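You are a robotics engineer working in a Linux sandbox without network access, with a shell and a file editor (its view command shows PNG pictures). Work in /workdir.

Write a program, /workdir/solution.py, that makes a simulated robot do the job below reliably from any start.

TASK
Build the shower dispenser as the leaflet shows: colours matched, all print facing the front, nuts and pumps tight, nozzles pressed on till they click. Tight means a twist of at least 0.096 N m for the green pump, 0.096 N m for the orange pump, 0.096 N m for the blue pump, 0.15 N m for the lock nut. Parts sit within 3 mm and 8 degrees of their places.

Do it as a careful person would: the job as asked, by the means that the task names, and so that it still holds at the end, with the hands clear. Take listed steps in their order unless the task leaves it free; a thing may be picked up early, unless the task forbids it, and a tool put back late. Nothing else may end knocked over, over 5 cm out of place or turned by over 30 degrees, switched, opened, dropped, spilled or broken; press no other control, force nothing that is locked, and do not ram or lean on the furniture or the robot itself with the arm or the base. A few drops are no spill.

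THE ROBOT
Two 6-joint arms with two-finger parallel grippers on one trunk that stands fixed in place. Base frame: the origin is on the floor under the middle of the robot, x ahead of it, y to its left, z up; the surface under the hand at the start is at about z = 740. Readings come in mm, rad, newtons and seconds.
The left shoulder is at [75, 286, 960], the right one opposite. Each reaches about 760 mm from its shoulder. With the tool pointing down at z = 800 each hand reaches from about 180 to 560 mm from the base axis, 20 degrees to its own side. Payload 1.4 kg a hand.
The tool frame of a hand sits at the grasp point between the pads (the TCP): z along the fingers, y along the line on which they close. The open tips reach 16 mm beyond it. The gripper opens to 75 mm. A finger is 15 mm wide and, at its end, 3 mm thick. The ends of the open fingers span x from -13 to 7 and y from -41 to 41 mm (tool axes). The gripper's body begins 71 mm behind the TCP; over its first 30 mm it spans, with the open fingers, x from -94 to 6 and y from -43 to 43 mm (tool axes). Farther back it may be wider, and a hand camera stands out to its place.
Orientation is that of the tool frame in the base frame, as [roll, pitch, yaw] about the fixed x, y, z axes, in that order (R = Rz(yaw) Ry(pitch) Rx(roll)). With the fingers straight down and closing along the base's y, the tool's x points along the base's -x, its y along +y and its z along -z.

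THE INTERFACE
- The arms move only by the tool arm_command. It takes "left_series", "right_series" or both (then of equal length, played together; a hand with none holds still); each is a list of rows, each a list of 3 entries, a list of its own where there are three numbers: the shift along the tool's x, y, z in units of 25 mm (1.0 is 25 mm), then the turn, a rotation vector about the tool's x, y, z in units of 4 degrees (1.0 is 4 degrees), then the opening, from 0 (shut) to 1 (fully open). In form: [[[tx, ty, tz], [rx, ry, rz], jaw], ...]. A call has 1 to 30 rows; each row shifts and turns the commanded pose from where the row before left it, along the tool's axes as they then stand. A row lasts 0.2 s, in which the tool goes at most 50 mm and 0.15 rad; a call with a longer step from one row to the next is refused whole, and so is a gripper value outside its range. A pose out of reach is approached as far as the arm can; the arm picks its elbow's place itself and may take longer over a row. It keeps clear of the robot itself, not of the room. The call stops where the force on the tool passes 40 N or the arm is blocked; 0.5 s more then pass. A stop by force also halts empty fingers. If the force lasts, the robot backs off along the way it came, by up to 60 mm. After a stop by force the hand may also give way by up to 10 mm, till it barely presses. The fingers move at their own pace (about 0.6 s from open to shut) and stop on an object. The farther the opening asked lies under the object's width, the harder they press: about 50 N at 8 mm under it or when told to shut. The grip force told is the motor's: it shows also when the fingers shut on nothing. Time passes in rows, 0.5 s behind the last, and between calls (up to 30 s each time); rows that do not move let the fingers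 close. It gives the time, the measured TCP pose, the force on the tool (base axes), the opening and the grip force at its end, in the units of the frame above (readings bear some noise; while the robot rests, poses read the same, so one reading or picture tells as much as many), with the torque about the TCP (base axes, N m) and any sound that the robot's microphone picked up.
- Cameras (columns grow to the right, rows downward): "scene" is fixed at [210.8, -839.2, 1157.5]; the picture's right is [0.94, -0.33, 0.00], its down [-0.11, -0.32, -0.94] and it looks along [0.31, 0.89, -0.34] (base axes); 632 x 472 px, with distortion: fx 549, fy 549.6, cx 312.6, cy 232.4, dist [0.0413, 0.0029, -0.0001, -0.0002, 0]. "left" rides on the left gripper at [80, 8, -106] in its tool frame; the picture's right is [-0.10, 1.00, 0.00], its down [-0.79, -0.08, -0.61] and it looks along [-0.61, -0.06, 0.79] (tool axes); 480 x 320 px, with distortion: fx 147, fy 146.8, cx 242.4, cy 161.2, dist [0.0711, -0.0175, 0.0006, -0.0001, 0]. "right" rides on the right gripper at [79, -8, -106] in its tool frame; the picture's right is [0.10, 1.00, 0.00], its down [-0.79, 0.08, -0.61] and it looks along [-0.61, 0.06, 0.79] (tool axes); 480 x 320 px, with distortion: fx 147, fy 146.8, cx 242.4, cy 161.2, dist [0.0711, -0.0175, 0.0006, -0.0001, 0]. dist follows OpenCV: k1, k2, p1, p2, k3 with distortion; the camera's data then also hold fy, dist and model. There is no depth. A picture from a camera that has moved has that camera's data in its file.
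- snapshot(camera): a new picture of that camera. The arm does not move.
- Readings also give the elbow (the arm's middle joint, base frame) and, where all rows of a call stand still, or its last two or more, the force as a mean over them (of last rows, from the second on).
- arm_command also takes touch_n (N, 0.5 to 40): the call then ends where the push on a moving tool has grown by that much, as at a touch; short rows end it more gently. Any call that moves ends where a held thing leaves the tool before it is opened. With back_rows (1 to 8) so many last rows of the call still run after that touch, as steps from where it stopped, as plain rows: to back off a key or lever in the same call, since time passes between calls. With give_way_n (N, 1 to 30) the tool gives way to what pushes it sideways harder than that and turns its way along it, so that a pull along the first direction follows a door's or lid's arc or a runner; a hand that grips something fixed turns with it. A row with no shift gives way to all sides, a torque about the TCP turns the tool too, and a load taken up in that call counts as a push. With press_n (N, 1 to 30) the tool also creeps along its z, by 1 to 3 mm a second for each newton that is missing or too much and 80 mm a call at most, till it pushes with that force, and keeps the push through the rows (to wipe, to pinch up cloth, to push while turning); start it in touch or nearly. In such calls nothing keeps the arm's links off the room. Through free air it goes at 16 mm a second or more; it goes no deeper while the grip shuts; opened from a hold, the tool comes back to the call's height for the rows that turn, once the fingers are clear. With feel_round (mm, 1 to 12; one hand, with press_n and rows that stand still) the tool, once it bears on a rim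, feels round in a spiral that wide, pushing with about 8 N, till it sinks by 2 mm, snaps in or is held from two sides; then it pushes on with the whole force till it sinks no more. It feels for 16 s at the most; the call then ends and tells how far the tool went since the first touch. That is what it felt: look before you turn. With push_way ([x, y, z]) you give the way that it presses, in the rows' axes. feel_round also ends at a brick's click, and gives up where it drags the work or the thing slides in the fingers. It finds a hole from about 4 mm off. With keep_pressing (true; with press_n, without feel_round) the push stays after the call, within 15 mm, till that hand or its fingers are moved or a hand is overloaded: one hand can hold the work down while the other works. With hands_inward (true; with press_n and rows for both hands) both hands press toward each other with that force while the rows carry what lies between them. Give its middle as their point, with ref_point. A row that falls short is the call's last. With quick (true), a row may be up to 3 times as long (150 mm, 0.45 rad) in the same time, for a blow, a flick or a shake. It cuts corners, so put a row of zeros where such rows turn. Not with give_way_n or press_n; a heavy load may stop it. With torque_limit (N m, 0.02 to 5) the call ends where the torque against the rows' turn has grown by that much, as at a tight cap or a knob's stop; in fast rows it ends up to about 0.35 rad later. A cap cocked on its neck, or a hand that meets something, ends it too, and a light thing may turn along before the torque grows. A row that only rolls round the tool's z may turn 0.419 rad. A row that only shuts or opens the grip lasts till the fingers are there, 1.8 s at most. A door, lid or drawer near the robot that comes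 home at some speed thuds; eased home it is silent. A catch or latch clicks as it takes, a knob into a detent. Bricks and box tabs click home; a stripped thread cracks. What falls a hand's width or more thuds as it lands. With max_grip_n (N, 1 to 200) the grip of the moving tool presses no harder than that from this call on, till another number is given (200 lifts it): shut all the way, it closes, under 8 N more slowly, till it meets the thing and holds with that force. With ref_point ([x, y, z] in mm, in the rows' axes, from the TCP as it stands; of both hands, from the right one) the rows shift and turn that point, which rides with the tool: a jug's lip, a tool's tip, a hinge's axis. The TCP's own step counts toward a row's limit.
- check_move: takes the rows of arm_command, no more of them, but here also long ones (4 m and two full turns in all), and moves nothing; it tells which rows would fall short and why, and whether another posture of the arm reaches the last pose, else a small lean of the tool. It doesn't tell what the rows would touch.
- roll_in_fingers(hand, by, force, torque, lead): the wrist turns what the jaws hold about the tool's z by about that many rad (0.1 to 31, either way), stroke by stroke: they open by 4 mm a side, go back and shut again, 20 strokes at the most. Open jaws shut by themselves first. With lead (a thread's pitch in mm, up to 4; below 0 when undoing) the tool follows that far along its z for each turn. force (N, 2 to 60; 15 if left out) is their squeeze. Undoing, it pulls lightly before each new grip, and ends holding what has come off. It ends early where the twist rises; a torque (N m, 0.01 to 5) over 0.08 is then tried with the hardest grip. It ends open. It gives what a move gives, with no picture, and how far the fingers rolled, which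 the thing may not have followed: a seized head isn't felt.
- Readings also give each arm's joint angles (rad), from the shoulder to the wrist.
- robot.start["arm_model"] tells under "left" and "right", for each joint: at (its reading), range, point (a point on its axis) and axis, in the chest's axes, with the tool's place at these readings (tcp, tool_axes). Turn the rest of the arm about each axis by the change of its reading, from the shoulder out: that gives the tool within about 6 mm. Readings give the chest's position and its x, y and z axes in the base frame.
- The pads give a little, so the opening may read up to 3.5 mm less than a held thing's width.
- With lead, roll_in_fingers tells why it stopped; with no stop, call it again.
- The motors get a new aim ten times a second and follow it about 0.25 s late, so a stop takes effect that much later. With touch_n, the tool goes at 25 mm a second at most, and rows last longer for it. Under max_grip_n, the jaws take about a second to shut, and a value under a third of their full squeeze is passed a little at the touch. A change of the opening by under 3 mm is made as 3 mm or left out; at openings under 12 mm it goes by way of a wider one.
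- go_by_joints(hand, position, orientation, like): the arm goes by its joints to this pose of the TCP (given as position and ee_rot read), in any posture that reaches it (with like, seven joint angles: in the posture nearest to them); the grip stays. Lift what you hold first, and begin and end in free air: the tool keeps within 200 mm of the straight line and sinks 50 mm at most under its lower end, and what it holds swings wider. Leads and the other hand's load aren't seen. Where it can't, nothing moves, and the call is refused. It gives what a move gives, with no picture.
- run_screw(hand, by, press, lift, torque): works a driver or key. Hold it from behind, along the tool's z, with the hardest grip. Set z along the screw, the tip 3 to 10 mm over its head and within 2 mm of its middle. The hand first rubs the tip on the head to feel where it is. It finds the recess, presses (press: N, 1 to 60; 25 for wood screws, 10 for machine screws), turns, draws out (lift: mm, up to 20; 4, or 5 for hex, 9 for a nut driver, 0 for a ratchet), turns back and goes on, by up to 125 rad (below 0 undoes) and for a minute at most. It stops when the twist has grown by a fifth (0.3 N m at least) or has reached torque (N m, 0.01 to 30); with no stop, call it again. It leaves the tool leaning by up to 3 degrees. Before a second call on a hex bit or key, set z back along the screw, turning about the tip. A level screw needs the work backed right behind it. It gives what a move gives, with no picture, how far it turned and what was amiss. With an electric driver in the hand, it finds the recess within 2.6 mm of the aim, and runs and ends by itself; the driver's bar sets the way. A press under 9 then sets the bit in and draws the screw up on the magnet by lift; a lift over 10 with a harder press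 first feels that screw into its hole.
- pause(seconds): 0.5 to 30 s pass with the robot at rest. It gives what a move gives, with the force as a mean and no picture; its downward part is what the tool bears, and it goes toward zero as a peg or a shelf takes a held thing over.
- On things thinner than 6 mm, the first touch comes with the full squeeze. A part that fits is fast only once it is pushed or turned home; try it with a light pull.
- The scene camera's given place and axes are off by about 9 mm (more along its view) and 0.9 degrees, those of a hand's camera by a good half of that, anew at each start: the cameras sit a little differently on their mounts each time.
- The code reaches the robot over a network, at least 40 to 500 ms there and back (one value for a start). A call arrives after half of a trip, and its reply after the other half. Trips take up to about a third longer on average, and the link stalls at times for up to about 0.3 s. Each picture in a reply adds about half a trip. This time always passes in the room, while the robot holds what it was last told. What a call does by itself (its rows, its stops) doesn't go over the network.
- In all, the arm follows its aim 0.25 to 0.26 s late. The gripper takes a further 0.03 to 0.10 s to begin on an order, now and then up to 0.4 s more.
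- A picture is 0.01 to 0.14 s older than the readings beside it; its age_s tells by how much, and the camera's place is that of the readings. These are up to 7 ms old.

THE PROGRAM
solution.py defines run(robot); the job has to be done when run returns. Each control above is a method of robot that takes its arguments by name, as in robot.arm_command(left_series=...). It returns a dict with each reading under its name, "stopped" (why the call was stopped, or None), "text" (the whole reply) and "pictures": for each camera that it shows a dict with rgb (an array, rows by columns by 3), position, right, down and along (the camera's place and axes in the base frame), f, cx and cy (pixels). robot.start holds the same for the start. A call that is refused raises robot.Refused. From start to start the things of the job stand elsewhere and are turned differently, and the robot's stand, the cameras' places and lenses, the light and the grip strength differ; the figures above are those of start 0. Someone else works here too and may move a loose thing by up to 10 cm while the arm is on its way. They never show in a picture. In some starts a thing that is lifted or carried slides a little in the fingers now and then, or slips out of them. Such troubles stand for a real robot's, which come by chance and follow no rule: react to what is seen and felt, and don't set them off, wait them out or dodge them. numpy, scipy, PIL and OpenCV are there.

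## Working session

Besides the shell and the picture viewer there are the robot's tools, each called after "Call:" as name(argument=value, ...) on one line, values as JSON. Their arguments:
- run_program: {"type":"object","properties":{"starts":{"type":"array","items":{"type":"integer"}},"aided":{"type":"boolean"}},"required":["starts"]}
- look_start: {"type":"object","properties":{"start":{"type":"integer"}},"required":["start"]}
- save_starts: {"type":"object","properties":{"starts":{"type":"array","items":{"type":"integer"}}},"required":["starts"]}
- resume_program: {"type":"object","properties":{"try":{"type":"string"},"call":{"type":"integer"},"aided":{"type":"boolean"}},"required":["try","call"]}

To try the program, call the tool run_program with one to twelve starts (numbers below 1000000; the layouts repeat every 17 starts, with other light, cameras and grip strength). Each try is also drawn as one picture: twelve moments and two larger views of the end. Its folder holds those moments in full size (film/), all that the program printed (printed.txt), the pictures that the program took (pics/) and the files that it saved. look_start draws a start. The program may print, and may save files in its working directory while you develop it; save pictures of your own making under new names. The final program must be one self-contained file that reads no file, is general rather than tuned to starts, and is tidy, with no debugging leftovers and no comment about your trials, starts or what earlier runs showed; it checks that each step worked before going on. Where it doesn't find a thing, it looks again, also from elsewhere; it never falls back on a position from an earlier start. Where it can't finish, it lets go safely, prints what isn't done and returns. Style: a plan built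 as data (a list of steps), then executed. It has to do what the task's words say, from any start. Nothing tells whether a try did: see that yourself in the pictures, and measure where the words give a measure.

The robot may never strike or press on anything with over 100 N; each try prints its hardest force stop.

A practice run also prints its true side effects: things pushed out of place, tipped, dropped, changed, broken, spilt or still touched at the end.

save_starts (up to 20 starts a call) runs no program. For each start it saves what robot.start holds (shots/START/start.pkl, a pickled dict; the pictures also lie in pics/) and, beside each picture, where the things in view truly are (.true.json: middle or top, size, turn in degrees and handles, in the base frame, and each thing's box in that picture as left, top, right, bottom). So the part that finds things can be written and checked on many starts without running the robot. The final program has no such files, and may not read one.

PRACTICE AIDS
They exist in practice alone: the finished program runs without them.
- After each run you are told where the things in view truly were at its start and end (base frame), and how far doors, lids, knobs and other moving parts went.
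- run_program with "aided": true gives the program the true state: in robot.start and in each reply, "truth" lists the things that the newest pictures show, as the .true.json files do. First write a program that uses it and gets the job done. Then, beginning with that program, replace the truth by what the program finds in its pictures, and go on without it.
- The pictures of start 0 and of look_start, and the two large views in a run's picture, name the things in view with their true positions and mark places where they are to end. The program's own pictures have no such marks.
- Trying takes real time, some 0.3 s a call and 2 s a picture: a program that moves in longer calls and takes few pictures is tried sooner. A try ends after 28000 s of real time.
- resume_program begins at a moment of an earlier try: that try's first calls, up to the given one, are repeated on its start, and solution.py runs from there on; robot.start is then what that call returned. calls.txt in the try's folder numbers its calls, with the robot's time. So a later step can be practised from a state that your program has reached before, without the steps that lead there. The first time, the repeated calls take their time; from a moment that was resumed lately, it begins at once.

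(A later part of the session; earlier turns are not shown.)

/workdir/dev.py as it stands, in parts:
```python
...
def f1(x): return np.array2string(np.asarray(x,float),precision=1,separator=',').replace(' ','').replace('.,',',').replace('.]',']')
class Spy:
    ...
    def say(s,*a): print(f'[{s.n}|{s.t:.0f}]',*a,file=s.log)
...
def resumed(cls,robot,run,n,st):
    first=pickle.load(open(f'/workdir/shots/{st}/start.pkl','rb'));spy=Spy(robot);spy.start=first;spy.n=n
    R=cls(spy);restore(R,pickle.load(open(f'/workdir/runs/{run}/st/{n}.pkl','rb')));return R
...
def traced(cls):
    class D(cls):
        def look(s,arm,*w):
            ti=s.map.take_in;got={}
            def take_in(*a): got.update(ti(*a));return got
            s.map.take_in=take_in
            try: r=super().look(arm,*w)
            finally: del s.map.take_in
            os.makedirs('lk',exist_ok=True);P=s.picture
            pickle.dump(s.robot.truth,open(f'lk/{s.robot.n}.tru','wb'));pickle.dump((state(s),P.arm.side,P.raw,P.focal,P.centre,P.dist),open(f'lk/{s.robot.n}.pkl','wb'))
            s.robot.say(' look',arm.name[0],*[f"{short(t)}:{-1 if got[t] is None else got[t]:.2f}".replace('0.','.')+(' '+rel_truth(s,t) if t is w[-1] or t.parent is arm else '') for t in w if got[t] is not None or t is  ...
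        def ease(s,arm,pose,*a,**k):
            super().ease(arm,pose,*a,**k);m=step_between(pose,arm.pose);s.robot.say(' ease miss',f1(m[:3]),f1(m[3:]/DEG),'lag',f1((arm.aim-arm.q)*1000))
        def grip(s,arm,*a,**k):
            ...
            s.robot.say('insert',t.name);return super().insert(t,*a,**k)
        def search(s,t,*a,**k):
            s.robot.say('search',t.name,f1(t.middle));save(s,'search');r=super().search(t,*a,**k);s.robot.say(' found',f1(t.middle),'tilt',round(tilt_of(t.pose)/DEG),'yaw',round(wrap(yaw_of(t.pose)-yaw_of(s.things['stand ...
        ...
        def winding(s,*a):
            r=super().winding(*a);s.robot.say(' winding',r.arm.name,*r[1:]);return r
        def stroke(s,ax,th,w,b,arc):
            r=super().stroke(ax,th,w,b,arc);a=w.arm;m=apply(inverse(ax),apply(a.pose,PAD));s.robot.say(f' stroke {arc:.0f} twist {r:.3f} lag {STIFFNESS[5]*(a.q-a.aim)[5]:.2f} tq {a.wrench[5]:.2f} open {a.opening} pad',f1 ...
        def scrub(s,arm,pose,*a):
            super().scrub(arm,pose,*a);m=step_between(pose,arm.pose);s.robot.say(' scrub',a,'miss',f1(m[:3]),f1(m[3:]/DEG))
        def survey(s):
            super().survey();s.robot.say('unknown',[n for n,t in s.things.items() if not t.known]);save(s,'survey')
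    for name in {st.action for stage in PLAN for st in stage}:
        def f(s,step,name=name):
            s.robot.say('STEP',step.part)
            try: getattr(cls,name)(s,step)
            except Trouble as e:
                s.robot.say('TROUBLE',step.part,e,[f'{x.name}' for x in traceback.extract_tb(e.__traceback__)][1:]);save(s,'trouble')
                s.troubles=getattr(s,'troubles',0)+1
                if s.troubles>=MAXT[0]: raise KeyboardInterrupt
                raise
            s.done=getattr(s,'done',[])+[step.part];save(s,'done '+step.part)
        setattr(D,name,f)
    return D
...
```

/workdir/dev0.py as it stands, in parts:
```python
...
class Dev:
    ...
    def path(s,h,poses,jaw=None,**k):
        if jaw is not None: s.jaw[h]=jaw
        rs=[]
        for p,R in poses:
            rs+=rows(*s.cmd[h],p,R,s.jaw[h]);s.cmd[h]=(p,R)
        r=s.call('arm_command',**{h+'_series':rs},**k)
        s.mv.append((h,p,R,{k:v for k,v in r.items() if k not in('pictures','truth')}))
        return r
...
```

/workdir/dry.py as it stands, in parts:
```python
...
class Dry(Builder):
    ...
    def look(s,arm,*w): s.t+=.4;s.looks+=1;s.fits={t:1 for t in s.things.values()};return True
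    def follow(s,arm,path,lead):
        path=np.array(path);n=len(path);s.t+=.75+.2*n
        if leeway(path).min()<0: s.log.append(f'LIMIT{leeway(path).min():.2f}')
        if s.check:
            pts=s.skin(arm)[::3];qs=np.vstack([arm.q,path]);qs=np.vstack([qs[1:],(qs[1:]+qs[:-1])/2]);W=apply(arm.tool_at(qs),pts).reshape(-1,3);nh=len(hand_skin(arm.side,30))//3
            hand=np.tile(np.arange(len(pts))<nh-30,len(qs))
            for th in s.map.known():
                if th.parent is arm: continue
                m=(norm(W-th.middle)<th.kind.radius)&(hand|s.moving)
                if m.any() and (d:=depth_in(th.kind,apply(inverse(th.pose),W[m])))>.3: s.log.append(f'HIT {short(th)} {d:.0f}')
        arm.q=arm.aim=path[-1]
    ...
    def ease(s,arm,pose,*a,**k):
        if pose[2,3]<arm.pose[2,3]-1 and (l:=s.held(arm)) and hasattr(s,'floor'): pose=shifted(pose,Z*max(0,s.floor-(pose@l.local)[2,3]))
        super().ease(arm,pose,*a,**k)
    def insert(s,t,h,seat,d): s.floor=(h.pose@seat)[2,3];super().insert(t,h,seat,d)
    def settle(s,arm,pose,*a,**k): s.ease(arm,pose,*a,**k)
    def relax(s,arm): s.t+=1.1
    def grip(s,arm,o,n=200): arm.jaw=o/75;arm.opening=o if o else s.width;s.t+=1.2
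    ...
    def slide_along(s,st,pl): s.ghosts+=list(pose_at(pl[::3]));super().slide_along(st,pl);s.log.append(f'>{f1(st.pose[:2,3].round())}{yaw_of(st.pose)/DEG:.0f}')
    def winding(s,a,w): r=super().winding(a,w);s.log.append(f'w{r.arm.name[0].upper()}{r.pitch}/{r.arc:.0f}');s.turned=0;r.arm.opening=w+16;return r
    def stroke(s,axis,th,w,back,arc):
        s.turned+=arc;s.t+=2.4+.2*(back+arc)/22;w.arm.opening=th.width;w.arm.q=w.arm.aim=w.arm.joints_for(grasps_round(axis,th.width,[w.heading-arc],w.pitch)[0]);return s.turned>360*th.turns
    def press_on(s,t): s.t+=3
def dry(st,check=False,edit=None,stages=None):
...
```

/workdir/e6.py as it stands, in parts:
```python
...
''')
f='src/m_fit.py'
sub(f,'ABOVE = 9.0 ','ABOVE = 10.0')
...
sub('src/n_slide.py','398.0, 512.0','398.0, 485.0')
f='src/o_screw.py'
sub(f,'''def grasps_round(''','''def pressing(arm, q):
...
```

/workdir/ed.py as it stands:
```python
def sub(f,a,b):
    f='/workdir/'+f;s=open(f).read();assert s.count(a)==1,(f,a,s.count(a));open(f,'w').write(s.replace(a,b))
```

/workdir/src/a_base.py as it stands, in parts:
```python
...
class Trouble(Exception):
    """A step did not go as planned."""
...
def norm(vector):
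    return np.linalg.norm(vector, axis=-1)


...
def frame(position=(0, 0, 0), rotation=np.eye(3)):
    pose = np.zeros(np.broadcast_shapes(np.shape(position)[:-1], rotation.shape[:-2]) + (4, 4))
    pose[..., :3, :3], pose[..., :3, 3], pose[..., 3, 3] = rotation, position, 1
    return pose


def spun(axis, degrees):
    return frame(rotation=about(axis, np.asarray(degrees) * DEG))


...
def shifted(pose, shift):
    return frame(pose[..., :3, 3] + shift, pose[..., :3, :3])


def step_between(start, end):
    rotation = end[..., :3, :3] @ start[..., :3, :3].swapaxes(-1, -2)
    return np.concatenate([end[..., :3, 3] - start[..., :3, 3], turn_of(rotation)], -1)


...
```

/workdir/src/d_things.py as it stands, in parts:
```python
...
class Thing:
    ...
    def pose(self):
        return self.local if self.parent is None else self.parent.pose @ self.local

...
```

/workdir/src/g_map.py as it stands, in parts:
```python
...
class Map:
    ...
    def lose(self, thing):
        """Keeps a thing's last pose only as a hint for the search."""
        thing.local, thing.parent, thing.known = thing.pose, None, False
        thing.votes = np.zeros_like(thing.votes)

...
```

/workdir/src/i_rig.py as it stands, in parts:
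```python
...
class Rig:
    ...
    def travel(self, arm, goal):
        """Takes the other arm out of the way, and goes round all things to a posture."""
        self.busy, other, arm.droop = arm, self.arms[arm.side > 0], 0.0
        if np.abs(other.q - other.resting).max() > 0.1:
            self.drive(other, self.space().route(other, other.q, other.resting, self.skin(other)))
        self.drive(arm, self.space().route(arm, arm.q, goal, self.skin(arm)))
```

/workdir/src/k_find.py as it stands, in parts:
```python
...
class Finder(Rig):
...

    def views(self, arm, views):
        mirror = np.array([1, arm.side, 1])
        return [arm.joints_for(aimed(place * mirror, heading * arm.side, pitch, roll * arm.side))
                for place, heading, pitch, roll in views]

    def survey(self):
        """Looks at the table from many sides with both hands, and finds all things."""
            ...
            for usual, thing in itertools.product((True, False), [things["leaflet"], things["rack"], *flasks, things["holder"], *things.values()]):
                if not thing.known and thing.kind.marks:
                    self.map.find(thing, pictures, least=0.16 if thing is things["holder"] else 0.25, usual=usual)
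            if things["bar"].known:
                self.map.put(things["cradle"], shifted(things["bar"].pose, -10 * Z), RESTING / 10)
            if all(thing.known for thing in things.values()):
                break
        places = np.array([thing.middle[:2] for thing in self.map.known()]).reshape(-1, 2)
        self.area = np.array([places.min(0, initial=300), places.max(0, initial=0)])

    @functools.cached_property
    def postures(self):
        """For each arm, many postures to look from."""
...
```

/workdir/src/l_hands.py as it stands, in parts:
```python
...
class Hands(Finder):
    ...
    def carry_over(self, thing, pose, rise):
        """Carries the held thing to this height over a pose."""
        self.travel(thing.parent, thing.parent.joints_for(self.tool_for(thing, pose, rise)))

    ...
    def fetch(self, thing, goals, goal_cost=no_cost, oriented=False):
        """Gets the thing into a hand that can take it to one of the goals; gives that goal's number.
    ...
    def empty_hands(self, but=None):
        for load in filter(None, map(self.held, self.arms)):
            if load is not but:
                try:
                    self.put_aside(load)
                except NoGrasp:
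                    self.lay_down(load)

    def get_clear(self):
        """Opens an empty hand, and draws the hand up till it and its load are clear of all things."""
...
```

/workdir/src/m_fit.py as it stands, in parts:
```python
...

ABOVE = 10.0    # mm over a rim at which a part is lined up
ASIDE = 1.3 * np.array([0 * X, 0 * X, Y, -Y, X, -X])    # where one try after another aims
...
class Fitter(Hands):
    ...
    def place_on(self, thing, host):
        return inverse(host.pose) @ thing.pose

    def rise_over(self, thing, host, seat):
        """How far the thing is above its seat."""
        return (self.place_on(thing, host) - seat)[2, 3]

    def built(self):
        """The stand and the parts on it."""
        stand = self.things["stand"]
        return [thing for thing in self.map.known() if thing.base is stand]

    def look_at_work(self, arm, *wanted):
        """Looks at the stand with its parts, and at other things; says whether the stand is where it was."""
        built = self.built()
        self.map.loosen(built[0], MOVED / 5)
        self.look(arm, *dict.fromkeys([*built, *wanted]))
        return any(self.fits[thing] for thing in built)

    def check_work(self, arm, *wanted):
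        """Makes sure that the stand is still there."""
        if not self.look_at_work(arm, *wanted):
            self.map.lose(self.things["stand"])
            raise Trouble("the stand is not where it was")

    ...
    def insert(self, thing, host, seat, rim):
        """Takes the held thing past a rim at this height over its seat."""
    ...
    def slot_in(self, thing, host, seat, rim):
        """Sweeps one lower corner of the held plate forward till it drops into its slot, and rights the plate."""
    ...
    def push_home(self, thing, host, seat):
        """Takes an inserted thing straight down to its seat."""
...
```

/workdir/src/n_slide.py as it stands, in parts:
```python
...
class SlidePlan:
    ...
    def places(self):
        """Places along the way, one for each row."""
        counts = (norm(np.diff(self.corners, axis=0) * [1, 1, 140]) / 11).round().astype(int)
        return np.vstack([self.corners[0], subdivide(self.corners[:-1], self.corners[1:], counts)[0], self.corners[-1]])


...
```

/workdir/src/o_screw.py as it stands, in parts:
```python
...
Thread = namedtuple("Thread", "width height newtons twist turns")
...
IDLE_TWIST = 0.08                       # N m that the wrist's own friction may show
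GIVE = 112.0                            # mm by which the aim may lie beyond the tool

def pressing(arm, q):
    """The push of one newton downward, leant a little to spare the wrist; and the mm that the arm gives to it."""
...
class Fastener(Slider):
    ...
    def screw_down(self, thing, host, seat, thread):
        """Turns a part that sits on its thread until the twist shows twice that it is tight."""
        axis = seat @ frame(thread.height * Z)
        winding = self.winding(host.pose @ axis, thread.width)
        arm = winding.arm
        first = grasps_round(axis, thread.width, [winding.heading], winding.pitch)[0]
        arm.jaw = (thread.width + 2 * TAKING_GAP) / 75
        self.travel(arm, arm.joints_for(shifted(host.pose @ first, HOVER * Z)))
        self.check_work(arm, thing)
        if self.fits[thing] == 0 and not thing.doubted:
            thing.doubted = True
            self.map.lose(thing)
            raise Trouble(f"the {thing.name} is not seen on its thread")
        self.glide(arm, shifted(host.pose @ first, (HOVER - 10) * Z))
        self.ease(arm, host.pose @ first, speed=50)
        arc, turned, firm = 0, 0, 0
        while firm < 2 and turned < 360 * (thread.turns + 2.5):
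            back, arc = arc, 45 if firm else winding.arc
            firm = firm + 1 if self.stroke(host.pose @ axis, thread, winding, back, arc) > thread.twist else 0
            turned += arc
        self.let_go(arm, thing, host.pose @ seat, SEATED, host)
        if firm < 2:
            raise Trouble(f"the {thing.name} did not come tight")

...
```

```bash
cd /workdir; cat > src/p_job.py <<'EOF'


# ---------------------------------------------------------------- the job

# A part goes to one of its seats in its host's frame. On the way down it passes rims at these heights over
# the seat, and stops at its entry, from where it is screwed or pressed home. With peek, it is first held so far
# in front of its seat, where it does not hide the stand.
Step = namedtuple("Step", "action part host seats rims entry thread peek", defaults=(None, None, (), 0.0, None, 0.0))
NUT_THREAD = Thread(width=21.4, height=4.0, newtons=200, twist=0.15, turns=6.2)
PUMP_THREAD = Thread(width=31.8, height=101.0, newtons=21, twist=0.096, turns=2.0)
TRIES = 7


def seats_at(x, y, z, yaws=(0,)):
    return frame((x, y, z)) @ spun(Z, yaws)


PLAN = [
    [Step("slide_stand", "stand")],
    [Step("set_in", f"{colour} flask", "stand", seats_at(x, ROW, FLOOR), (POCKET_TOP - FLOOR,))
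     for colour, x in POCKETS.items()],
    [Step("set_in", f"{colour} nameplate", "stand", seats_at(x, SLOT_ROW, FLOOR), (SLOT_TOP - FLOOR,))
     for colour, x in POCKETS.items()],
    [Step("set_in", "bar", "stand", seats_at(0, ROW, POST_TOP, (0, 180)), (STUD_TOP - POST_TOP,), peek=55.0)],
    [Step("screw_on", f"{which} nut", "stand", seats_at(x, ROW, POST_TOP + 6, ALL_ROUND), (11.8,), 7.5, NUT_THREAD)
     for which, x in zip(("first", "second"), POSTS)],
    [Step("screw_on", f"{colour} pump", f"{colour} flask", seats_at(0, 0, 18.6, ALL_ROUND), (111.4, 31.4, 13.4), 6.2, PUMP_THREAD)
     for colour in COLOURS],
    [Step("click_on", f"{colour} nozzle", f"{colour} pump", seats_at(0, 0, 124), (10.0,), 7.3) for colour in COLOURS],
]


class Builder(Fastener):
    """Carries out the plan, and tidies up after a step that went wrong."""

    def parts_of(self, step):
        return self.things[step.part], self.things[step.host]

    def sits(self, step, higher=0.0):
        """Whether the map has the step's part in one of its seats, or at most so much higher."""
        thing, host = self.parts_of(step)
        miss = step_between(step.seats, self.place_on(thing, host))
        upright = norm(miss[:, 3:5] if thing.kind.round else miss[:, 3:]) < 8 * DEG
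        low = (miss[:, 2] > -3.5) & (miss[:, 2] < 3.5 + higher)
        return thing.parent not in self.arms and (upright & low & (norm(miss[:, :2]) < 4.5)).any()

    def is_placed(self, step, higher=0.0):
        """The same for a part that may be lost and has to be searched first."""
        thing, host = self.parts_of(step)
        if not thing.known:
            self.search(thing, likely=host.pose @ shifted(step.seats[0], np.outer(np.unique([0, step.entry]), Z)))
        if self.sits(step, higher) and thing.parent is None:
            self.map.put(thing, thing.pose, SEATED, host)
        return thing.parent is host

    def confirm(self, step):
        """Looks whether the part that was just let go sits in its place; in doubt, from several sides."""
        thing = self.things[step.part]
        self.look_at_work(self.busy, thing)
        if not self.fits[thing] or not self.sits(step):
            self.map.lose(thing)
        if not self.is_placed(step):
            raise Trouble(f"the {thing.name} is not in its place")

    def bring(self, step, goal_cost=no_cost):
        """Fetches the step's part and lowers it past its rims; gives the seat chosen."""
        thing, host = self.parts_of(step)
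        entries = shifted(step.seats, step.entry * Z)
        choice = self.fetch(thing, lambda: host.pose @ entries, goal_cost, oriented=True)
        rims = np.array(step.rims) - step.entry
        self.carry_over(thing, host.pose @ shifted(entries[choice], -step.peek * Y), rims[0] + 20)
        self.check_work(thing.parent, thing)
        for rim in rims:
            (self.slot_in if thing.name.endswith("plate") else self.insert)(thing, host, entries[choice], rim)
        return step.seats[choice]

    def set_in(self, step):
        thing, host = self.parts_of(step)
        if not self.is_placed(step):
            seat = self.bring(step)
            self.push_home(thing, host, seat)
            self.let_go(thing.parent, thing, host.pose @ seat, SEATED, host)
            self.confirm(step)

    def screw_on(self, step):
        thing, host = self.parts_of(step)
        if not self.is_placed(step, higher=step.entry):
            entry = shifted(self.bring(step), step.entry * Z)
            self.let_go(thing.parent, thing, host.pose @ entry, SEATED, host)
        self.screw_down(thing, host, step.seats[0], step.thread)
        self.look_at_work(self.busy, thing)
        if not self.sits(step):
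            raise Trouble(f"the {thing.name} came tight above its seat")

    def click_on(self, step):
        thing, host = self.parts_of(step)
        if not self.is_placed(step):
            seat, arm = self.bring(step, pressing_cost), thing.parent
            if not self.press_on(thing):
                self.relax(arm)
                self.look_at_work(arm, thing)
                if self.rise_over(thing, host, seat) > step.entry / 2:
                    raise Trouble(f"the {thing.name} did not click")
            self.let_go(arm, thing, host.pose @ seat, SEATED, host)
            if not self.clicked:
                self.confirm(step)

    def attempt(self, step, afresh):
        """Gets the hands clear and tries a step; afresh, it does not go on with a part that is held already."""
        self.get_clear()
        if not self.things["stand"].known:
            self.search(self.things["stand"])
        self.empty_hands(but=None if afresh else self.things[step.part])
        getattr(self, step.action)(step)

    def carry_out(self, plan):
        """Does the stages in their order, and the steps of a stage in any; gives the steps not done."""
        left = [step for stage in plan for step in stage]
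        for stage in plan:
            queue = [(step, 0) for step in stage]
            while queue:
                step, failures = queue.pop(0)
                try:
                    self.attempt(step, afresh=failures % 3 == 0)
                    left = [other for other in left if other is not step]
                except Trouble as trouble:
                    failures += 1
                    print(f"{step.part}, attempt {failures}: {trouble}")
                    if failures == TRIES:
                        return left
                    if isinstance(trouble, NoGrasp) and self.things[step.part].parent is None:
                        self.map.lose(self.things[step.part])
                    queue.insert(0 if failures % 3 else len(queue), (step, failures))
        return left

    def withdraw(self):
        """Sets down what is still held, and takes the hands away."""
        for action in (self.get_clear, self.empty_hands, self.get_clear, lambda: self.travel(self.busy, self.busy.resting)):
            with contextlib.suppress(Trouble):
                action()


def run(robot):
    builder = Builder(robot)
    with contextlib.suppress(Trouble):
        builder.survey()
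    left = builder.carry_out(PLAN)
    builder.withdraw()
    print("Not done: " + ", ".join(step.part for step in left) if left else "The dispenser is built.")
EOF
cat > e7.py <<'EOF'
from ed import sub
f='src/o_screw.py'
sub(f,'''        if self.fits[thing] == 0 and not thing.doubted:
            thing.doubted = True
            self.map.lose(thing)
            raise Trouble(f"the {thing.name} is not seen on its thread")
''','')
sub(f,'''        arc, turned, firm = 0, 0, 0
''','''        self.grip(arm, 0, thread.newtons)
        if abs(arm.opening - thread.width) > 3:
            self.map.lose(thing)
            raise Trouble(f"the {thing.name} is not on its thread")
        arc, turned, firm = 0, 0, 0
''')
sub(f,'''GIVE = 112''','''SEATED = np.array([0.5, 0.5, 1.0, 0.005, 0.005, 0.008])
GIVE = 112''')
sub('src/k_find.py','''        self.area = np.array([places.min(0, initial=300), places.max(0, initial=0)])
''','''        self.area = np.array([places.min(0, initial=300), places.max(0, initial=0)])
        for name in ("first nut", "second nut"):
            things[name].votes[0] += 1      # laid out for the job, they stand the right way up unless seen otherwise
''')
sub('src/k_find.py','''    def views(self, arm, views):''','''    area = np.array([[270, -300], [540, 300]])      # where things may be put aside: two corners

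    def views(self, arm, views):''')
f='dev.py'
sub(f,'''            ti=s.map.take_in;got={}
            def take_in(*a): got.update(ti(*a));return got
            s.map.take_in=take_in
            try: r=super().look(arm,*w)
            finally: del s.map.take_in
''','''            err=None
            try: r=super().look(arm,*w)
            except Trouble as e: err=e
            got=s.fits
''')
sub(f,"if v==0 and t not in w]);return r","if v==0 and t not in w])\n            if err: raise err\n            return r")
sub(f,'''        def search(s,t,*a,**k):''','''        def slot_in(s,t,*a,**k):
            s.robot.say('slot_in',t.name);return super().slot_in(t,*a,**k)
        def grope(s,t,h,poses):
            super().grope(t,h,poses);m=step_between(poses[-1],s.place_on(t,h));s.robot.say(' grope',len(poses),'at',f1(s.place_on(t,h)[:3,3]),'miss',f1(m[:3]),f1(m[3:]/DEG))
        def feel_in(s,t,h,seat,rim,aside):
            r=super().feel_in(t,h,seat,rim,aside);s.robot.say(' feel_in',r,f1(aside),f'{s.rise_over(t,h,seat)-rim:.1f}');return r
        def press_on(s,t):
            a=t.parent;p=a.pose;n=s.robot.n;so=pressing(a,a.q)[1];r=super().press_on(t);m=step_between(p,a.pose);s.robot.say(' press',r,f'soft {so:.1f} calls',s.robot.n-n,f1(m[:3]),f1(m[3:]/DEG),f1(a.wrench[:3]));return r
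        def let_go(s,arm,t,*a):
            super().let_go(arm,t,*a)
            if 'nozzle' in t.name and t.parent: s.look_at_work(arm,t)
        def search(s,t,*a,**k):''')
sub(f,'''    for name in {st.action for stage in PLAN for st in stage}:
        def f(s,step,name=name):
            s.robot.say('STEP',step.part)
            try: getattr(cls,name)(s,step)''','''    for name in ['attempt']:
        def f(s,step,name=name,**k):
            s.robot.say('STEP',step.part)
            try: getattr(cls,name)(s,step,**k)''')
f='dry.py'
sub(f,"    def settle(s,","    def slot_in(s,t,h,seat,d): s.floor=(h.pose@seat)[2,3];super().slot_in(t,h,seat,d)\n    def grope(s,t,h,poses):\n        super().grope(t,h,poses)\n        if 'nozzle' in t.name and len(poses)>1: s.ease(t.parent,shifted(t.parent.pose,-3*Z))\n    def settle(s,")
sub(f,"def press_on(s,t): s.t+=3","def press_on(s,t): s.t+=3;s.log.append(f'soft{pressing(t.parent,t.parent.q)[1]:.1f}');s.clicked=True;return True")
sub(f,"s.turned=0;r.arm","s.turned=0;s.width=w;r.arm")
sub(f,"path=np.array(path);n","path=np.array(path);n")
EOF
PYTHONPATH=. python3 e7.py; sed -i 's/^SEATED = np.array(\[0.5, 0.5, 1.0, 0.005, 0.005, 0.008\])$//' src/o_screw.py; python3 - <<'EOF'
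import sys; sys.path.insert(0,'/workdir')
from ed import sub
sub('src/o_screw.py','\n\nGIVE','\nGIVE')
sub('src/m_fit.py','ABOVE = 10.0','SEATED = np.array([0.5, 0.5, 1.0, 0.005, 0.005, 0.008])\nABOVE = 10.0')
EOF
(timeout 570 python3 dry.py "range(0,17,2)" 7 c > /tmp/d0.txt 2>&1 &) ; timeout 570 python3 dry.py "range(1,17,2)" 7 c > /tmp/d1.txt 2>&1; sleep 20; cat /tmp/d0.txt /tmp/d1.txt | cut -c1-520
```

```text
green nozzle, attempt 1: the green nozzle did not go in
green nozzle, attempt 2: the green nozzle did not go in
green nozzle, attempt 3: the green nozzle did not go in
orange nozzle, attempt 1: the orange nozzle did not go in
orange nozzle, attempt 2: the orange nozzle did not go in
orange nozzle, attempt 3: the orange nozzle did not go in
blue nozzle, attempt 1: the blue nozzle did not go in
blue nozzle, attempt 2: the blue nozzle did not go in
blue nozzle, attempt 3: the blue nozzle did not go in
green nozzle, attempt 4: the green nozzle did not go in
green nozzle, attempt 5: the green nozzle did not go in
green nozzle, attempt 6: the green nozzle did not go in
orange nozzle, attempt 4: the orange nozzle did not go in
orange nozzle, attempt 5: the orange nozzle did not go in
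orange nozzle, attempt 6: the orange nozzle did not go in
blue nozzle, attempt 4: the blue nozzle did not go in
blue nozzle, attempt 5: the blue nozzle did not go in
blue nozzle, attempt 6: the blue nozzle did not go in
green nozzle, attempt 7: the green nozzle did not go in
0 4046s 257pics cpu35 bnoz:R20 park stand:R10 >[510,-28]-128 stand:R10 >[440,-56]-90 gfla:L25 ofla:L35 bfla:L35 gnam:L50 onam:L45 bnam:L45 bar:R10 fnut:R30 wL10/218 snut:R10 wR0/232 gpum:R30 wR20/150 opum:R30 wR10/218 bpum:R30 wR0/232 gnoz:R30 park onoz:R20 park bnoz:R20 park bnoz:R10 park gnoz:R20 park onoz:R10 park bnoz:R10 park gnoz:R20 LEFT green nozzle
green nozzle, attempt 1: the green nozzle did not go in
green nozzle, attempt 2: the green nozzle did not go in
green nozzle, attempt 3: the green nozzle did not go in
orange nozzle, attempt 1: the orange nozzle did not go in
orange nozzle, attempt 2: the orange nozzle did not go in
orange nozzle, attempt 3: the orange nozzle did not go in
blue nozzle, attempt 1: the blue nozzle did not go in
blue nozzle, attempt 2: the blue nozzle did not go in
blue nozzle, attempt 3: the blue nozzle did not go in
green nozzle, attempt 4: the green nozzle did not go in
green nozzle, attempt 5: the green nozzle did not go in
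green nozzle, attempt 6: the green nozzle did not go in
orange nozzle, attempt 4: the orange nozzle did not go in
orange nozzle, attempt 5: the orange nozzle did not go in
orange nozzle, attempt 6: the orange nozzle did not go in
blue nozzle, attempt 4: the blue nozzle did not go in
blue nozzle, attempt 5: the blue nozzle did not go in
blue nozzle, attempt 6: the blue nozzle did not go in
green nozzle, attempt 7: the green nozzle did not go in
2 4068s 257pics cpu35 bfla:R35 park stand:L20 >[510,-14]-43 stand:R20 >[440,-0]-90 gfla:L35 ofla:L35 bfla:R25 gnam:L50 onam:L45 bnam:L45 bar:L20 fnut:L20 wL0/232 snut:R10 wR0/232 gpum:R40 wL10/225 opum:R30 wR20/158 bpum:R30 wR10/225 gnoz:R20 park gnoz:L10 park onoz:R20 park bnoz:R30 park gnoz:L10 park onoz:R20 park bnoz:R10 park gnoz:L20 LEFT green nozzle
green nozzle, attempt 1: the green nozzle did not go in
green nozzle, attempt 2: the green nozzle did not go in
green nozzle, attempt 3: the green nozzle did not go in
orange nozzle, attempt 1: the orange nozzle did not go in
orange nozzle, attempt 2: the orange nozzle did not go in
orange nozzle, attempt 3: the orange nozzle did not go in
blue nozzle, attempt 1: the blue nozzle did not go in
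blue nozzle, attempt 2: the blue nozzle did not go in
blue nozzle, attempt 3: the blue nozzle did not go in
green nozzle, attempt 4: the green nozzle did not go in
green nozzle, attempt 5: the green nozzle did not go in
green nozzle, attempt 6: the green nozzle did not go in
orange nozzle, attempt 4: the orange nozzle did not go in
orange nozzle, attempt 5: the orange nozzle did not go in
orange nozzle, attempt 6: the orange nozzle did not go in
blue nozzle, attempt 4: the blue nozzle did not go in
blue nozzle, attempt 5: the blue nozzle did not go in
blue nozzle, attempt 6: the blue nozzle did not go in
green nozzle, attempt 7: the green nozzle did not go in
4 4028s 251pics cpu32 bfla:R25 park stand:R10 >[440,-42]-90 gfla:L25 ofla:L25 bfla:R25 gnam:L50 onam:L45 bnam:L45 bar:R10 fnut:R30 wL10/225 snut:R40 wR0/232 gpum:R30 wL10/188 opum:R30 wR10/218 bpum:R30 wR0/232 gnoz:R20 park onoz:R15 park bnoz:R10 park gnoz:L20 park onoz:R20 park bnoz:R10 park gnoz:L20 LEFT green nozzle
green nozzle, attempt 1: the green nozzle did not go in
green nozzle, attempt 2: the green nozzle did not go in
green nozzle, attempt 3: the green nozzle did not go in
orange nozzle, attempt 1: the orange nozzle did not go in
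orange nozzle, attempt 2: the orange nozzle did not go in
orange nozzle, attempt 3: the orange nozzle did not go in
blue nozzle, attempt 1: the blue nozzle did not go in
blue nozzle, attempt 2: the blue nozzle did not go in
blue nozzle, attempt 3: the blue nozzle did not go in
green nozzle, attempt 4: the green nozzle did not go in
green nozzle, attempt 5: the green nozzle did not go in
green nozzle, attempt 6: the green nozzle did not go in
orange nozzle, attempt 4: the orange nozzle did not go in
orange nozzle, attempt 5: the orange nozzle did not go in
orange nozzle, attempt 6: the orange nozzle did not go in
blue nozzle, attempt 4: the blue nozzle did not go in
blue nozzle, attempt 5: the blue nozzle did not go in
blue nozzle, attempt 6: the blue nozzle did not go in
green nozzle, attempt 7: the green nozzle did not go in
6 4053s 257pics cpu32 fnut:R10 park stand:R20 >[510,-42]-132 stand:R10 >[440,-42]-90 gfla:L50 ofla:L25 bfla:L15 park bfla:R25 gnam:L50 onam:L45 bnam:L45 bar:R20 fnut:R30 wL10/225 snut:R10 wR0/232 gpum:R30 wL10/188 opum:R30 wR10/218 bpum:R30 wR0/232 gnoz:R20 park onoz:R40 park bnoz:R30 park gnoz:R20 park onoz:R20 park bnoz:R20 park gnoz:R20 LEFT green nozzle
green nozzle, attempt 1: the green nozzle did not go in
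green nozzle, attempt 2: the green nozzle did not go in
green nozzle, attempt 3: the green nozzle did not go in
orange nozzle, attempt 1: the orange nozzle did not go in
orange nozzle, attempt 2: the orange nozzle did not go in
orange nozzle, attempt 3: the orange nozzle did not go in
blue nozzle, attempt 1: the blue nozzle did not go in
blue nozzle, attempt 2: the blue nozzle did not go in
blue nozzle, attempt 3: the blue nozzle did not go in
green nozzle, attempt 4: the green nozzle did not go in
green nozzle, attempt 5: the green nozzle did not go in
green nozzle, attempt 6: the green nozzle did not go in
orange nozzle, attempt 4: the orange nozzle did not go in
orange nozzle, attempt 5: the orange nozzle did not go in
orange nozzle, attempt 6: the orange nozzle did not go in
blue nozzle, attempt 4: the blue nozzle did not go in
blue nozzle, attempt 5: the blue nozzle did not go in
blue nozzle, attempt 6: the blue nozzle did not go in
green nozzle, attempt 7: the green nozzle did not go in
8 4070s 261pics cpu33 fnut:R10 park bnoz:R10 park stand:L20 >[552,56]-34 stand:L20 >[482,14]-90 gfla:L60 park gfla:L25 ofla:L25 bfla:L60 gnam:L50 onam:L45 bnam:L45 bar:L30 fnut:L20 wL10/225 snut:R20 wR10/202 gpum:R40 wL10/158 opum:R40 wR30/120 bpum:R40 wR20/150 gnoz:R40 park onoz:R30 park bnoz:R20 park gnoz:L20 park onoz:R30 park bnoz:R20 park gnoz:L20 LEFT green nozzle
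green nozzle, attempt 1: the green nozzle did not go in
green nozzle, attempt 2: the green nozzle did not go in
green nozzle, attempt 3: the green nozzle did not go in
orange nozzle, attempt 1: the orange nozzle did not go in
orange nozzle, attempt 2: the orange nozzle did not go in
orange nozzle, attempt 3: the orange nozzle did not go in
blue nozzle, attempt 1: the blue nozzle did not go in
blue nozzle, attempt 2: the blue nozzle did not go in
blue nozzle, attempt 3: the blue nozzle did not go in
green nozzle, attempt 4: the green nozzle did not go in
green nozzle, attempt 5: the green nozzle did not go in
green nozzle, attempt 6: the green nozzle did not go in
orange nozzle, attempt 4: the orange nozzle did not go in
orange nozzle, attempt 5: the orange nozzle did not go in
orange nozzle, attempt 6: the orange nozzle did not go in
blue nozzle, attempt 4: the blue nozzle did not go in
blue nozzle, attempt 5: the blue nozzle did not go in
blue nozzle, attempt 6: the blue nozzle did not go in
green nozzle, attempt 7: the green nozzle did not go in
10 3981s 247pics cpu28 stand:R20 >[426,-42]-90 gfla:L25 ofla:L25 bfla:L35 gnam:L50 onam:L45 bnam:L45 bar:R10 fnut:R20 wL0/232 snut:R10 wR0/225 gpum:R30 wL10/225 opum:R30 wR10/218 bpum:R30 wR0/232 gnoz:R20 park onoz:R10 park bnoz:R10 park gnoz:R20 park onoz:R10 park bnoz:R10 park gnoz:R20 LEFT green nozzle
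green nozzle, attempt 1: the green nozzle did not go in
green nozzle, attempt 2: the green nozzle did not go in
green nozzle, attempt 3: the green nozzle did not go in
orange nozzle, attempt 1: the orange nozzle did not go in
orange nozzle, attempt 2: the orange nozzle did not go in
orange nozzle, attempt 3: the orange nozzle did not go in
blue nozzle, attempt 1: the blue nozzle did not go in
blue nozzle, attempt 2: the blue nozzle did not go in
blue nozzle, attempt 3: the blue nozzle did not go in
green nozzle, attempt 4: the green nozzle did not go in
green nozzle, attempt 5: the green nozzle did not go in
green nozzle, attempt 6: the green nozzle did not go in
orange nozzle, attempt 4: the orange nozzle did not go in
orange nozzle, attempt 5: the orange nozzle did not go in
orange nozzle, attempt 6: the orange nozzle did not go in
blue nozzle, attempt 4: the blue nozzle did not go in
blue nozzle, attempt 5: the blue nozzle did not go in
blue nozzle, attempt 6: the blue nozzle did not go in
green nozzle, attempt 7: the green nozzle did not go in
12 3995s 247pics cpu27 stand:L40 >[482,-42]-90 gfla:L25 ofla:L35 bfla:L42 gnam:L50 onam:L45 bnam:L45 bar:R30 fnut:R40 wL20/158 snut:R20 wR10/218 gpum:R40 wR30/120 opum:R40 wR20/142 bpum:R40 wR10/210 gnoz:R30 park onoz:R40 park bnoz:R20 park gnoz:R30 park onoz:R30 park bnoz:R20 park gnoz:R30 LEFT green nozzle
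green nozzle, attempt 1: the green nozzle did not go in
green nozzle, attempt 2: the green nozzle did not go in
green nozzle, attempt 3: the green nozzle did not go in
orange nozzle, attempt 1: the orange nozzle did not go in
orange nozzle, attempt 2: the orange nozzle did not go in
orange nozzle, attempt 3: the orange nozzle did not go in
blue nozzle, attempt 1: the blue nozzle did not go in
blue nozzle, attempt 2: the blue nozzle did not go in
blue nozzle, attempt 3: the blue nozzle did not go in
green nozzle, attempt 4: the green nozzle did not go in
green nozzle, attempt 5: the green nozzle did not go in
green nozzle, attempt 6: the green nozzle did not go in
orange nozzle, attempt 4: the orange nozzle did not go in
orange nozzle, attempt 5: the orange nozzle did not go in
orange nozzle, attempt 6: the orange nozzle did not go in
blue nozzle, attempt 4: the blue nozzle did not go in
blue nozzle, attempt 5: the blue nozzle did not go in
blue nozzle, attempt 6: the blue nozzle did not go in
green nozzle, attempt 7: the green nozzle did not go in
14 4039s 255pics cpu31 fnut:R10 park gfla:L25 park stand:L10 >[426,42]-90 gfla:L25 ofla:L25 bfla:L25 gnam:L45 onam:L45 bnam:L45 bar:L10 fnut:L20 wL0/225 snut:R10 wR0/232 gpum:R40 wL0/232 opum:R30 wL10/218 bpum:R30 wR10/225 gnoz:L30 park onoz:R20 park bnoz:R20 park gnoz:L10 park onoz:L10 park bnoz:R20 park gnoz:L10 LEFT green nozzle
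green nozzle, attempt 1: the green nozzle did not go in
green nozzle, attempt 2: the green nozzle did not go in
green nozzle, attempt 3: the green nozzle did not go in
orange nozzle, attempt 1: the orange nozzle did not go in
orange nozzle, attempt 2: the orange nozzle did not go in
orange nozzle, attempt 3: the orange nozzle did not go in
blue nozzle, attempt 1: the blue nozzle did not go in
blue nozzle, attempt 2: the blue nozzle did not go in
blue nozzle, attempt 3: the blue nozzle did not go in
green nozzle, attempt 4: the green nozzle did not go in
green nozzle, attempt 5: the green nozzle did not go in
green nozzle, attempt 6: the green nozzle did not go in
orange nozzle, attempt 4: the orange nozzle did not go in
orange nozzle, attempt 5: the orange nozzle did not go in
orange nozzle, attempt 6: the orange nozzle did not go in
blue nozzle, attempt 4: the blue nozzle did not go in
blue nozzle, attempt 5: the blue nozzle did not go in
blue nozzle, attempt 6: the blue nozzle did not go in
green nozzle, attempt 7: the green nozzle did not go in
16 4021s 251pics cpu31 stand:R10 >[412,-42]-90 gfla:L15 ofla:L35 bfla:L25 gnam:L50 onam:L45 bnam:L45 bar:R10 fnut:L20 wL0/232 snut:R10 wR0/225 gpum:R30 wL10/225 opum:R30 wR0/232 bpum:R30 wR0/232 gnoz:R40 park onoz:R10 park bnoz:R0 park bnoz:R10 park gnoz:L10 park onoz:R10 park bnoz:R10 park gnoz:L10 LEFT green nozzle
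green nozzle, attempt 1: the green nozzle did not go in
green nozzle, attempt 2: the green nozzle did not go in
green nozzle, attempt 3: the green nozzle did not go in
orange nozzle, attempt 1: the orange nozzle did not go in
orange nozzle, attempt 2: the orange nozzle did not go in
orange nozzle, attempt 3: the orange nozzle did not go in
blue nozzle, attempt 1: the blue nozzle did not go in
blue nozzle, attempt 2: the blue nozzle did not go in
blue nozzle, attempt 3: the blue nozzle did not go in
green nozzle, attempt 4: the green nozzle did not go in
green nozzle, attempt 5: the green nozzle did not go in
green nozzle, attempt 6: the green nozzle did not go in
orange nozzle, attempt 4: the orange nozzle did not go in
orange nozzle, attempt 5: the orange nozzle did not go in
orange nozzle, attempt 6: the orange nozzle did not go in
blue nozzle, attempt 4: the blue nozzle did not go in
blue nozzle, attempt 5: the blue nozzle did not go in
blue nozzle, attempt 6: the blue nozzle did not go in
green nozzle, attempt 7: the green nozzle did not go in
1 3940s 245pics cpu32 gfla:R25 ofla:R25 bfla:R35 gnam:R45 onam:R45 bnam:R45 bar:R10 fnut:R10 wR0/232 snut:R10 wR0/232 gpum:R30 wR0/225 opum:R30 wR0/232 bpum:R30 wR0/232 gnoz:R10 park onoz:R20 park bnoz:R20 park gnoz:R10 park onoz:R10 park bnoz:R20 park gnoz:R10 LEFT green nozzle
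green nozzle, attempt 1: the green nozzle did not go in
green nozzle, attempt 2: the green nozzle did not go in
green nozzle, attempt 3: the green nozzle did not go in
orange nozzle, attempt 1: the orange nozzle did not go in
orange nozzle, attempt 2: the orange nozzle did not go in
orange nozzle, attempt 3: the orange nozzle did not go in
blue nozzle, attempt 1: the blue nozzle did not go in
blue nozzle, attempt 2: the blue nozzle did not go in
blue nozzle, attempt 3: the blue nozzle did not go in
green nozzle, attempt 4: the green nozzle did not go in
green nozzle, attempt 5: the green nozzle did not go in
green nozzle, attempt 6: the green nozzle did not go in
orange nozzle, attempt 4: the orange nozzle did not go in
orange nozzle, attempt 5: the orange nozzle did not go in
orange nozzle, attempt 6: the orange nozzle did not go in
blue nozzle, attempt 4: the blue nozzle did not go in
blue nozzle, attempt 5: the blue nozzle did not go in
blue nozzle, attempt 6: the blue nozzle did not go in
green nozzle, attempt 7: the green nozzle did not go in
3 4070s 261pics cpu35 fnut:R10 park stand:R10 >[510,-98]-133 stand:R10 >[440,-112]-90 gfla:L25 ofla:L15 park ofla:R25 bfla:R25 gnam:L50 onam:L45 bnam:L45 bar:R10 fnut:R20 wR10/158 snut:R10 wR0/232 gpum:R30 wR10/218 opum:R30 wR0/232 bpum:R30 wR0/232 gnoz:R10 park onoz:R10 park onoz:R10 park bnoz:R40 park gnoz:R10 park onoz:R10 park bnoz:R10 park gnoz:R10 LEFT green nozzle
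green nozzle, attempt 1: the green nozzle did not go in
green nozzle, attempt 2: the green nozzle did not go in
green nozzle, attempt 3: the green nozzle did not go in
orange nozzle, attempt 1: the orange nozzle did not go in
orange nozzle, attempt 2: the orange nozzle did not go in
orange nozzle, attempt 3: the orange nozzle did not go in
blue nozzle, attempt 1: the blue nozzle did not go in
blue nozzle, attempt 2: the blue nozzle did not go in
blue nozzle, attempt 3: the blue nozzle did not go in
green nozzle, attempt 4: the green nozzle did not go in
green nozzle, attempt 5: the green nozzle did not go in
green nozzle, attempt 6: the green nozzle did not go in
orange nozzle, attempt 4: the orange nozzle did not go in
orange nozzle, attempt 5: the orange nozzle did not go in
orange nozzle, attempt 6: the orange nozzle did not go in
blue nozzle, attempt 4: the blue nozzle did not go in
blue nozzle, attempt 5: the blue nozzle did not go in
blue nozzle, attempt 6: the blue nozzle did not go in
green nozzle, attempt 7: the green nozzle did not go in
5 3993s 247pics cpu31 stand:L40 >[440,-42]-90 gfla:L25 ofla:L35 bfla:L35 gnam:L50 onam:L45 bnam:L45 bar:R20 fnut:R30 wL10/225 snut:R40 wR0/232 gpum:R30 wL10/188 opum:R30 wR10/218 bpum:R30 wR0/232 gnoz:R40 park onoz:R20 park bnoz:R10 park gnoz:L20 park onoz:R20 park bnoz:R10 park gnoz:L20 LEFT green nozzle
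green nozzle, attempt 1: the green nozzle did not go in
green nozzle, attempt 2: the green nozzle did not go in
green nozzle, attempt 3: the green nozzle did not go in
orange nozzle, attempt 1: the orange nozzle did not go in
orange nozzle, attempt 2: the orange nozzle did not go in
orange nozzle, attempt 3: the orange nozzle did not go in
blue nozzle, attempt 1: the blue nozzle did not go in
blue nozzle, attempt 2: the blue nozzle did not go in
blue nozzle, attempt 3: the blue nozzle did not go in
green nozzle, attempt 4: the green nozzle did not go in
green nozzle, attempt 5: the green nozzle did not go in
green nozzle, attempt 6: the green nozzle did not go in
orange nozzle, attempt 4: the orange nozzle did not go in
orange nozzle, attempt 5: the orange nozzle did not go in
orange nozzle, attempt 6: the orange nozzle did not go in
blue nozzle, attempt 4: the blue nozzle did not go in
blue nozzle, attempt 5: the blue nozzle did not go in
blue nozzle, attempt 6: the blue nozzle did not go in
green nozzle, attempt 7: the green nozzle did not go in
7 4086s 263pics cpu38 gfla:R25 park ofla:L25 park stand:L50 >[449,-140]-90 gfla:R15 ofla:R25 bfla:L15 park bfla:R25 gnam:R50 onam:L45 bnam:R45 bar:R10 fnut:R20 wR10/202 snut:R15 wR0/225 gpum:R30 wR10/225 opum:R30 wR0/225 bpum:R30 wR0/232 gnoz:R50 park onoz:R10 park onoz:R10 park bnoz:R20 park gnoz:R20 park onoz:R10 park bnoz:R10 park gnoz:R10 LEFT green nozzle
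green nozzle, attempt 1: the green nozzle did not go in
green nozzle, attempt 2: the green nozzle did not go in
green nozzle, attempt 3: the green nozzle did not go in
orange nozzle, attempt 1: the orange nozzle did not go in
orange nozzle, attempt 2: the orange nozzle did not go in
orange nozzle, attempt 3: the orange nozzle did not go in
blue nozzle, attempt 1: the blue nozzle did not go in
blue nozzle, attempt 2: the blue nozzle did not go in
blue nozzle, attempt 3: the blue nozzle did not go in
green nozzle, attempt 4: the green nozzle did not go in
green nozzle, attempt 5: the green nozzle did not go in
green nozzle, attempt 6: the green nozzle did not go in
orange nozzle, attempt 4: the orange nozzle did not go in
orange nozzle, attempt 5: the orange nozzle did not go in
orange nozzle, attempt 6: the orange nozzle did not go in
blue nozzle, attempt 4: the blue nozzle did not go in
blue nozzle, attempt 5: the blue nozzle did not go in
blue nozzle, attempt 6: the blue nozzle did not go in
green nozzle, attempt 7: the green nozzle did not go in
9 4027s 251pics cpu30 bnoz:R20 park stand:R30 >[440,70]-90 gfla:L25 ofla:L15 bfla:L25 gnam:L45 onam:L45 bnam:L45 bar:L10 fnut:L10 wL0/232 snut:R20 wR10/218 gpum:R52 wL0/225 opum:R40 wL10/225 bpum:R30 wR20/150 gnoz:L40 park onoz:R30 park bnoz:R20 HIT bar 1 park gnoz:L10 park onoz:L20 park bnoz:R20 park gnoz:L10 LEFT green nozzle
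green nozzle, attempt 1: the green nozzle did not go in
green nozzle, attempt 2: the green nozzle did not go in
green nozzle, attempt 3: the green nozzle did not go in
orange nozzle, attempt 1: the orange nozzle did not go in
orange nozzle, attempt 2: the orange nozzle did not go in
orange nozzle, attempt 3: the orange nozzle did not go in
blue nozzle, attempt 1: the blue nozzle did not go in
blue nozzle, attempt 2: the blue nozzle did not go in
blue nozzle, attempt 3: the blue nozzle did not go in
green nozzle, attempt 4: the green nozzle did not go in
green nozzle, attempt 5: the green nozzle did not go in
green nozzle, attempt 6: the green nozzle did not go in
orange nozzle, attempt 4: the orange nozzle did not go in
orange nozzle, attempt 5: the orange nozzle did not go in
orange nozzle, attempt 6: the orange nozzle did not go in
blue nozzle, attempt 4: the blue nozzle did not go in
blue nozzle, attempt 5: the blue nozzle did not go in
blue nozzle, attempt 6: the blue nozzle did not go in
green nozzle, attempt 7: the green nozzle did not go in
11 4077s 263pics cpu36 gfla:L25 park stand:L30 >[412,-84]-90 gfla:L25 ofla:L25 bfla:R50 gnam:L20 park gnam:L50 onam:L10 park onam:L45 bnam:L20 park bnam:R45 bar:R10 fnut:R20 wL10/225 snut:R10 wR0/232 gpum:R30 wR10/225 opum:R20 wR0/225 bpum:R20 wR0/225 gnoz:R40 park onoz:R20 park bnoz:R10 park gnoz:R10 park onoz:R10 park bnoz:R10 park gnoz:R20 LEFT green nozzle
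green nozzle, attempt 1: the green nozzle did not go in
green nozzle, attempt 2: the green nozzle did not go in
green nozzle, attempt 3: the green nozzle did not go in
orange nozzle, attempt 1: the orange nozzle did not go in
orange nozzle, attempt 2: the orange nozzle did not go in
orange nozzle, attempt 3: the orange nozzle did not go in
blue nozzle, attempt 1: the blue nozzle did not go in
blue nozzle, attempt 2: the blue nozzle did not go in
blue nozzle, attempt 3: the blue nozzle did not go in
green nozzle, attempt 4: the green nozzle did not go in
green nozzle, attempt 5: the green nozzle did not go in
green nozzle, attempt 6: the green nozzle did not go in
orange nozzle, attempt 4: the orange nozzle did not go in
orange nozzle, attempt 5: the orange nozzle did not go in
orange nozzle, attempt 6: the orange nozzle did not go in
blue nozzle, attempt 4: the blue nozzle did not go in
blue nozzle, attempt 5: the blue nozzle did not go in
blue nozzle, attempt 6: the blue nozzle did not go in
green nozzle, attempt 7: the green nozzle did not go in
13 4097s 265pics cpu34 stand:L20 >[426,-42]-61 stand:R10 >[440,-42]-90 gfla:L25 ofla:L25 bfla:R25 gnam:L20 park gnam:L50 onam:L10 park onam:L45 bnam:L20 park bnam:R45 bar:R10 fnut:R30 wL10/225 snut:R10 wR0/232 gpum:R30 wL10/188 opum:R30 wR10/218 bpum:R30 wR0/232 gnoz:R20 park onoz:R0 park onoz:R20 park bnoz:R20 park gnoz:R20 park onoz:R20 park bnoz:R10 park gnoz:R20 LEFT green nozzle
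green nozzle, attempt 1: the green nozzle did not go in
green nozzle, attempt 2: the green nozzle did not go in
green nozzle, attempt 3: the green nozzle did not go in
orange nozzle, attempt 1: the orange nozzle did not go in
orange nozzle, attempt 2: the orange nozzle did not go in
orange nozzle, attempt 3: the orange nozzle did not go in
blue nozzle, attempt 1: the blue nozzle did not go in
blue nozzle, attempt 2: the blue nozzle did not go in
blue nozzle, attempt 3: the blue nozzle did not go in
green nozzle, attempt 4: the green nozzle did not go in
green nozzle, attempt 5: the green nozzle did not go in
green nozzle, attempt 6: the green nozzle did not go in
orange nozzle, attempt 4: the orange nozzle did not go in
orange nozzle, attempt 5: the orange nozzle did not go in
orange nozzle, attempt 6: the orange nozzle did not go in
blue nozzle, attempt 4: the blue nozzle did not go in
blue nozzle, attempt 5: the blue nozzle did not go in
blue nozzle, attempt 6: the blue nozzle did not go in
green nozzle, attempt 7: the green nozzle did not go in
15 4064s 259pics cpu32 stand:R10 >[468,-42]-90 gfla:L25 ofla:R35 bfla:R25 gnam:L10 park gnam:L50 onam:L10 park onam:L45 bnam:L20 park bnam:R45 bar:R20 fnut:R30 wL10/195 snut:R10 wR0/232 gpum:R40 wR30/135 opum:R30 wR20/158 bpum:R30 wR10/218 gnoz:R30 park onoz:R20 park bnoz:R10 park gnoz:L20 park onoz:R20 park bnoz:R10 park gnoz:L20 LEFT green nozzle
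```

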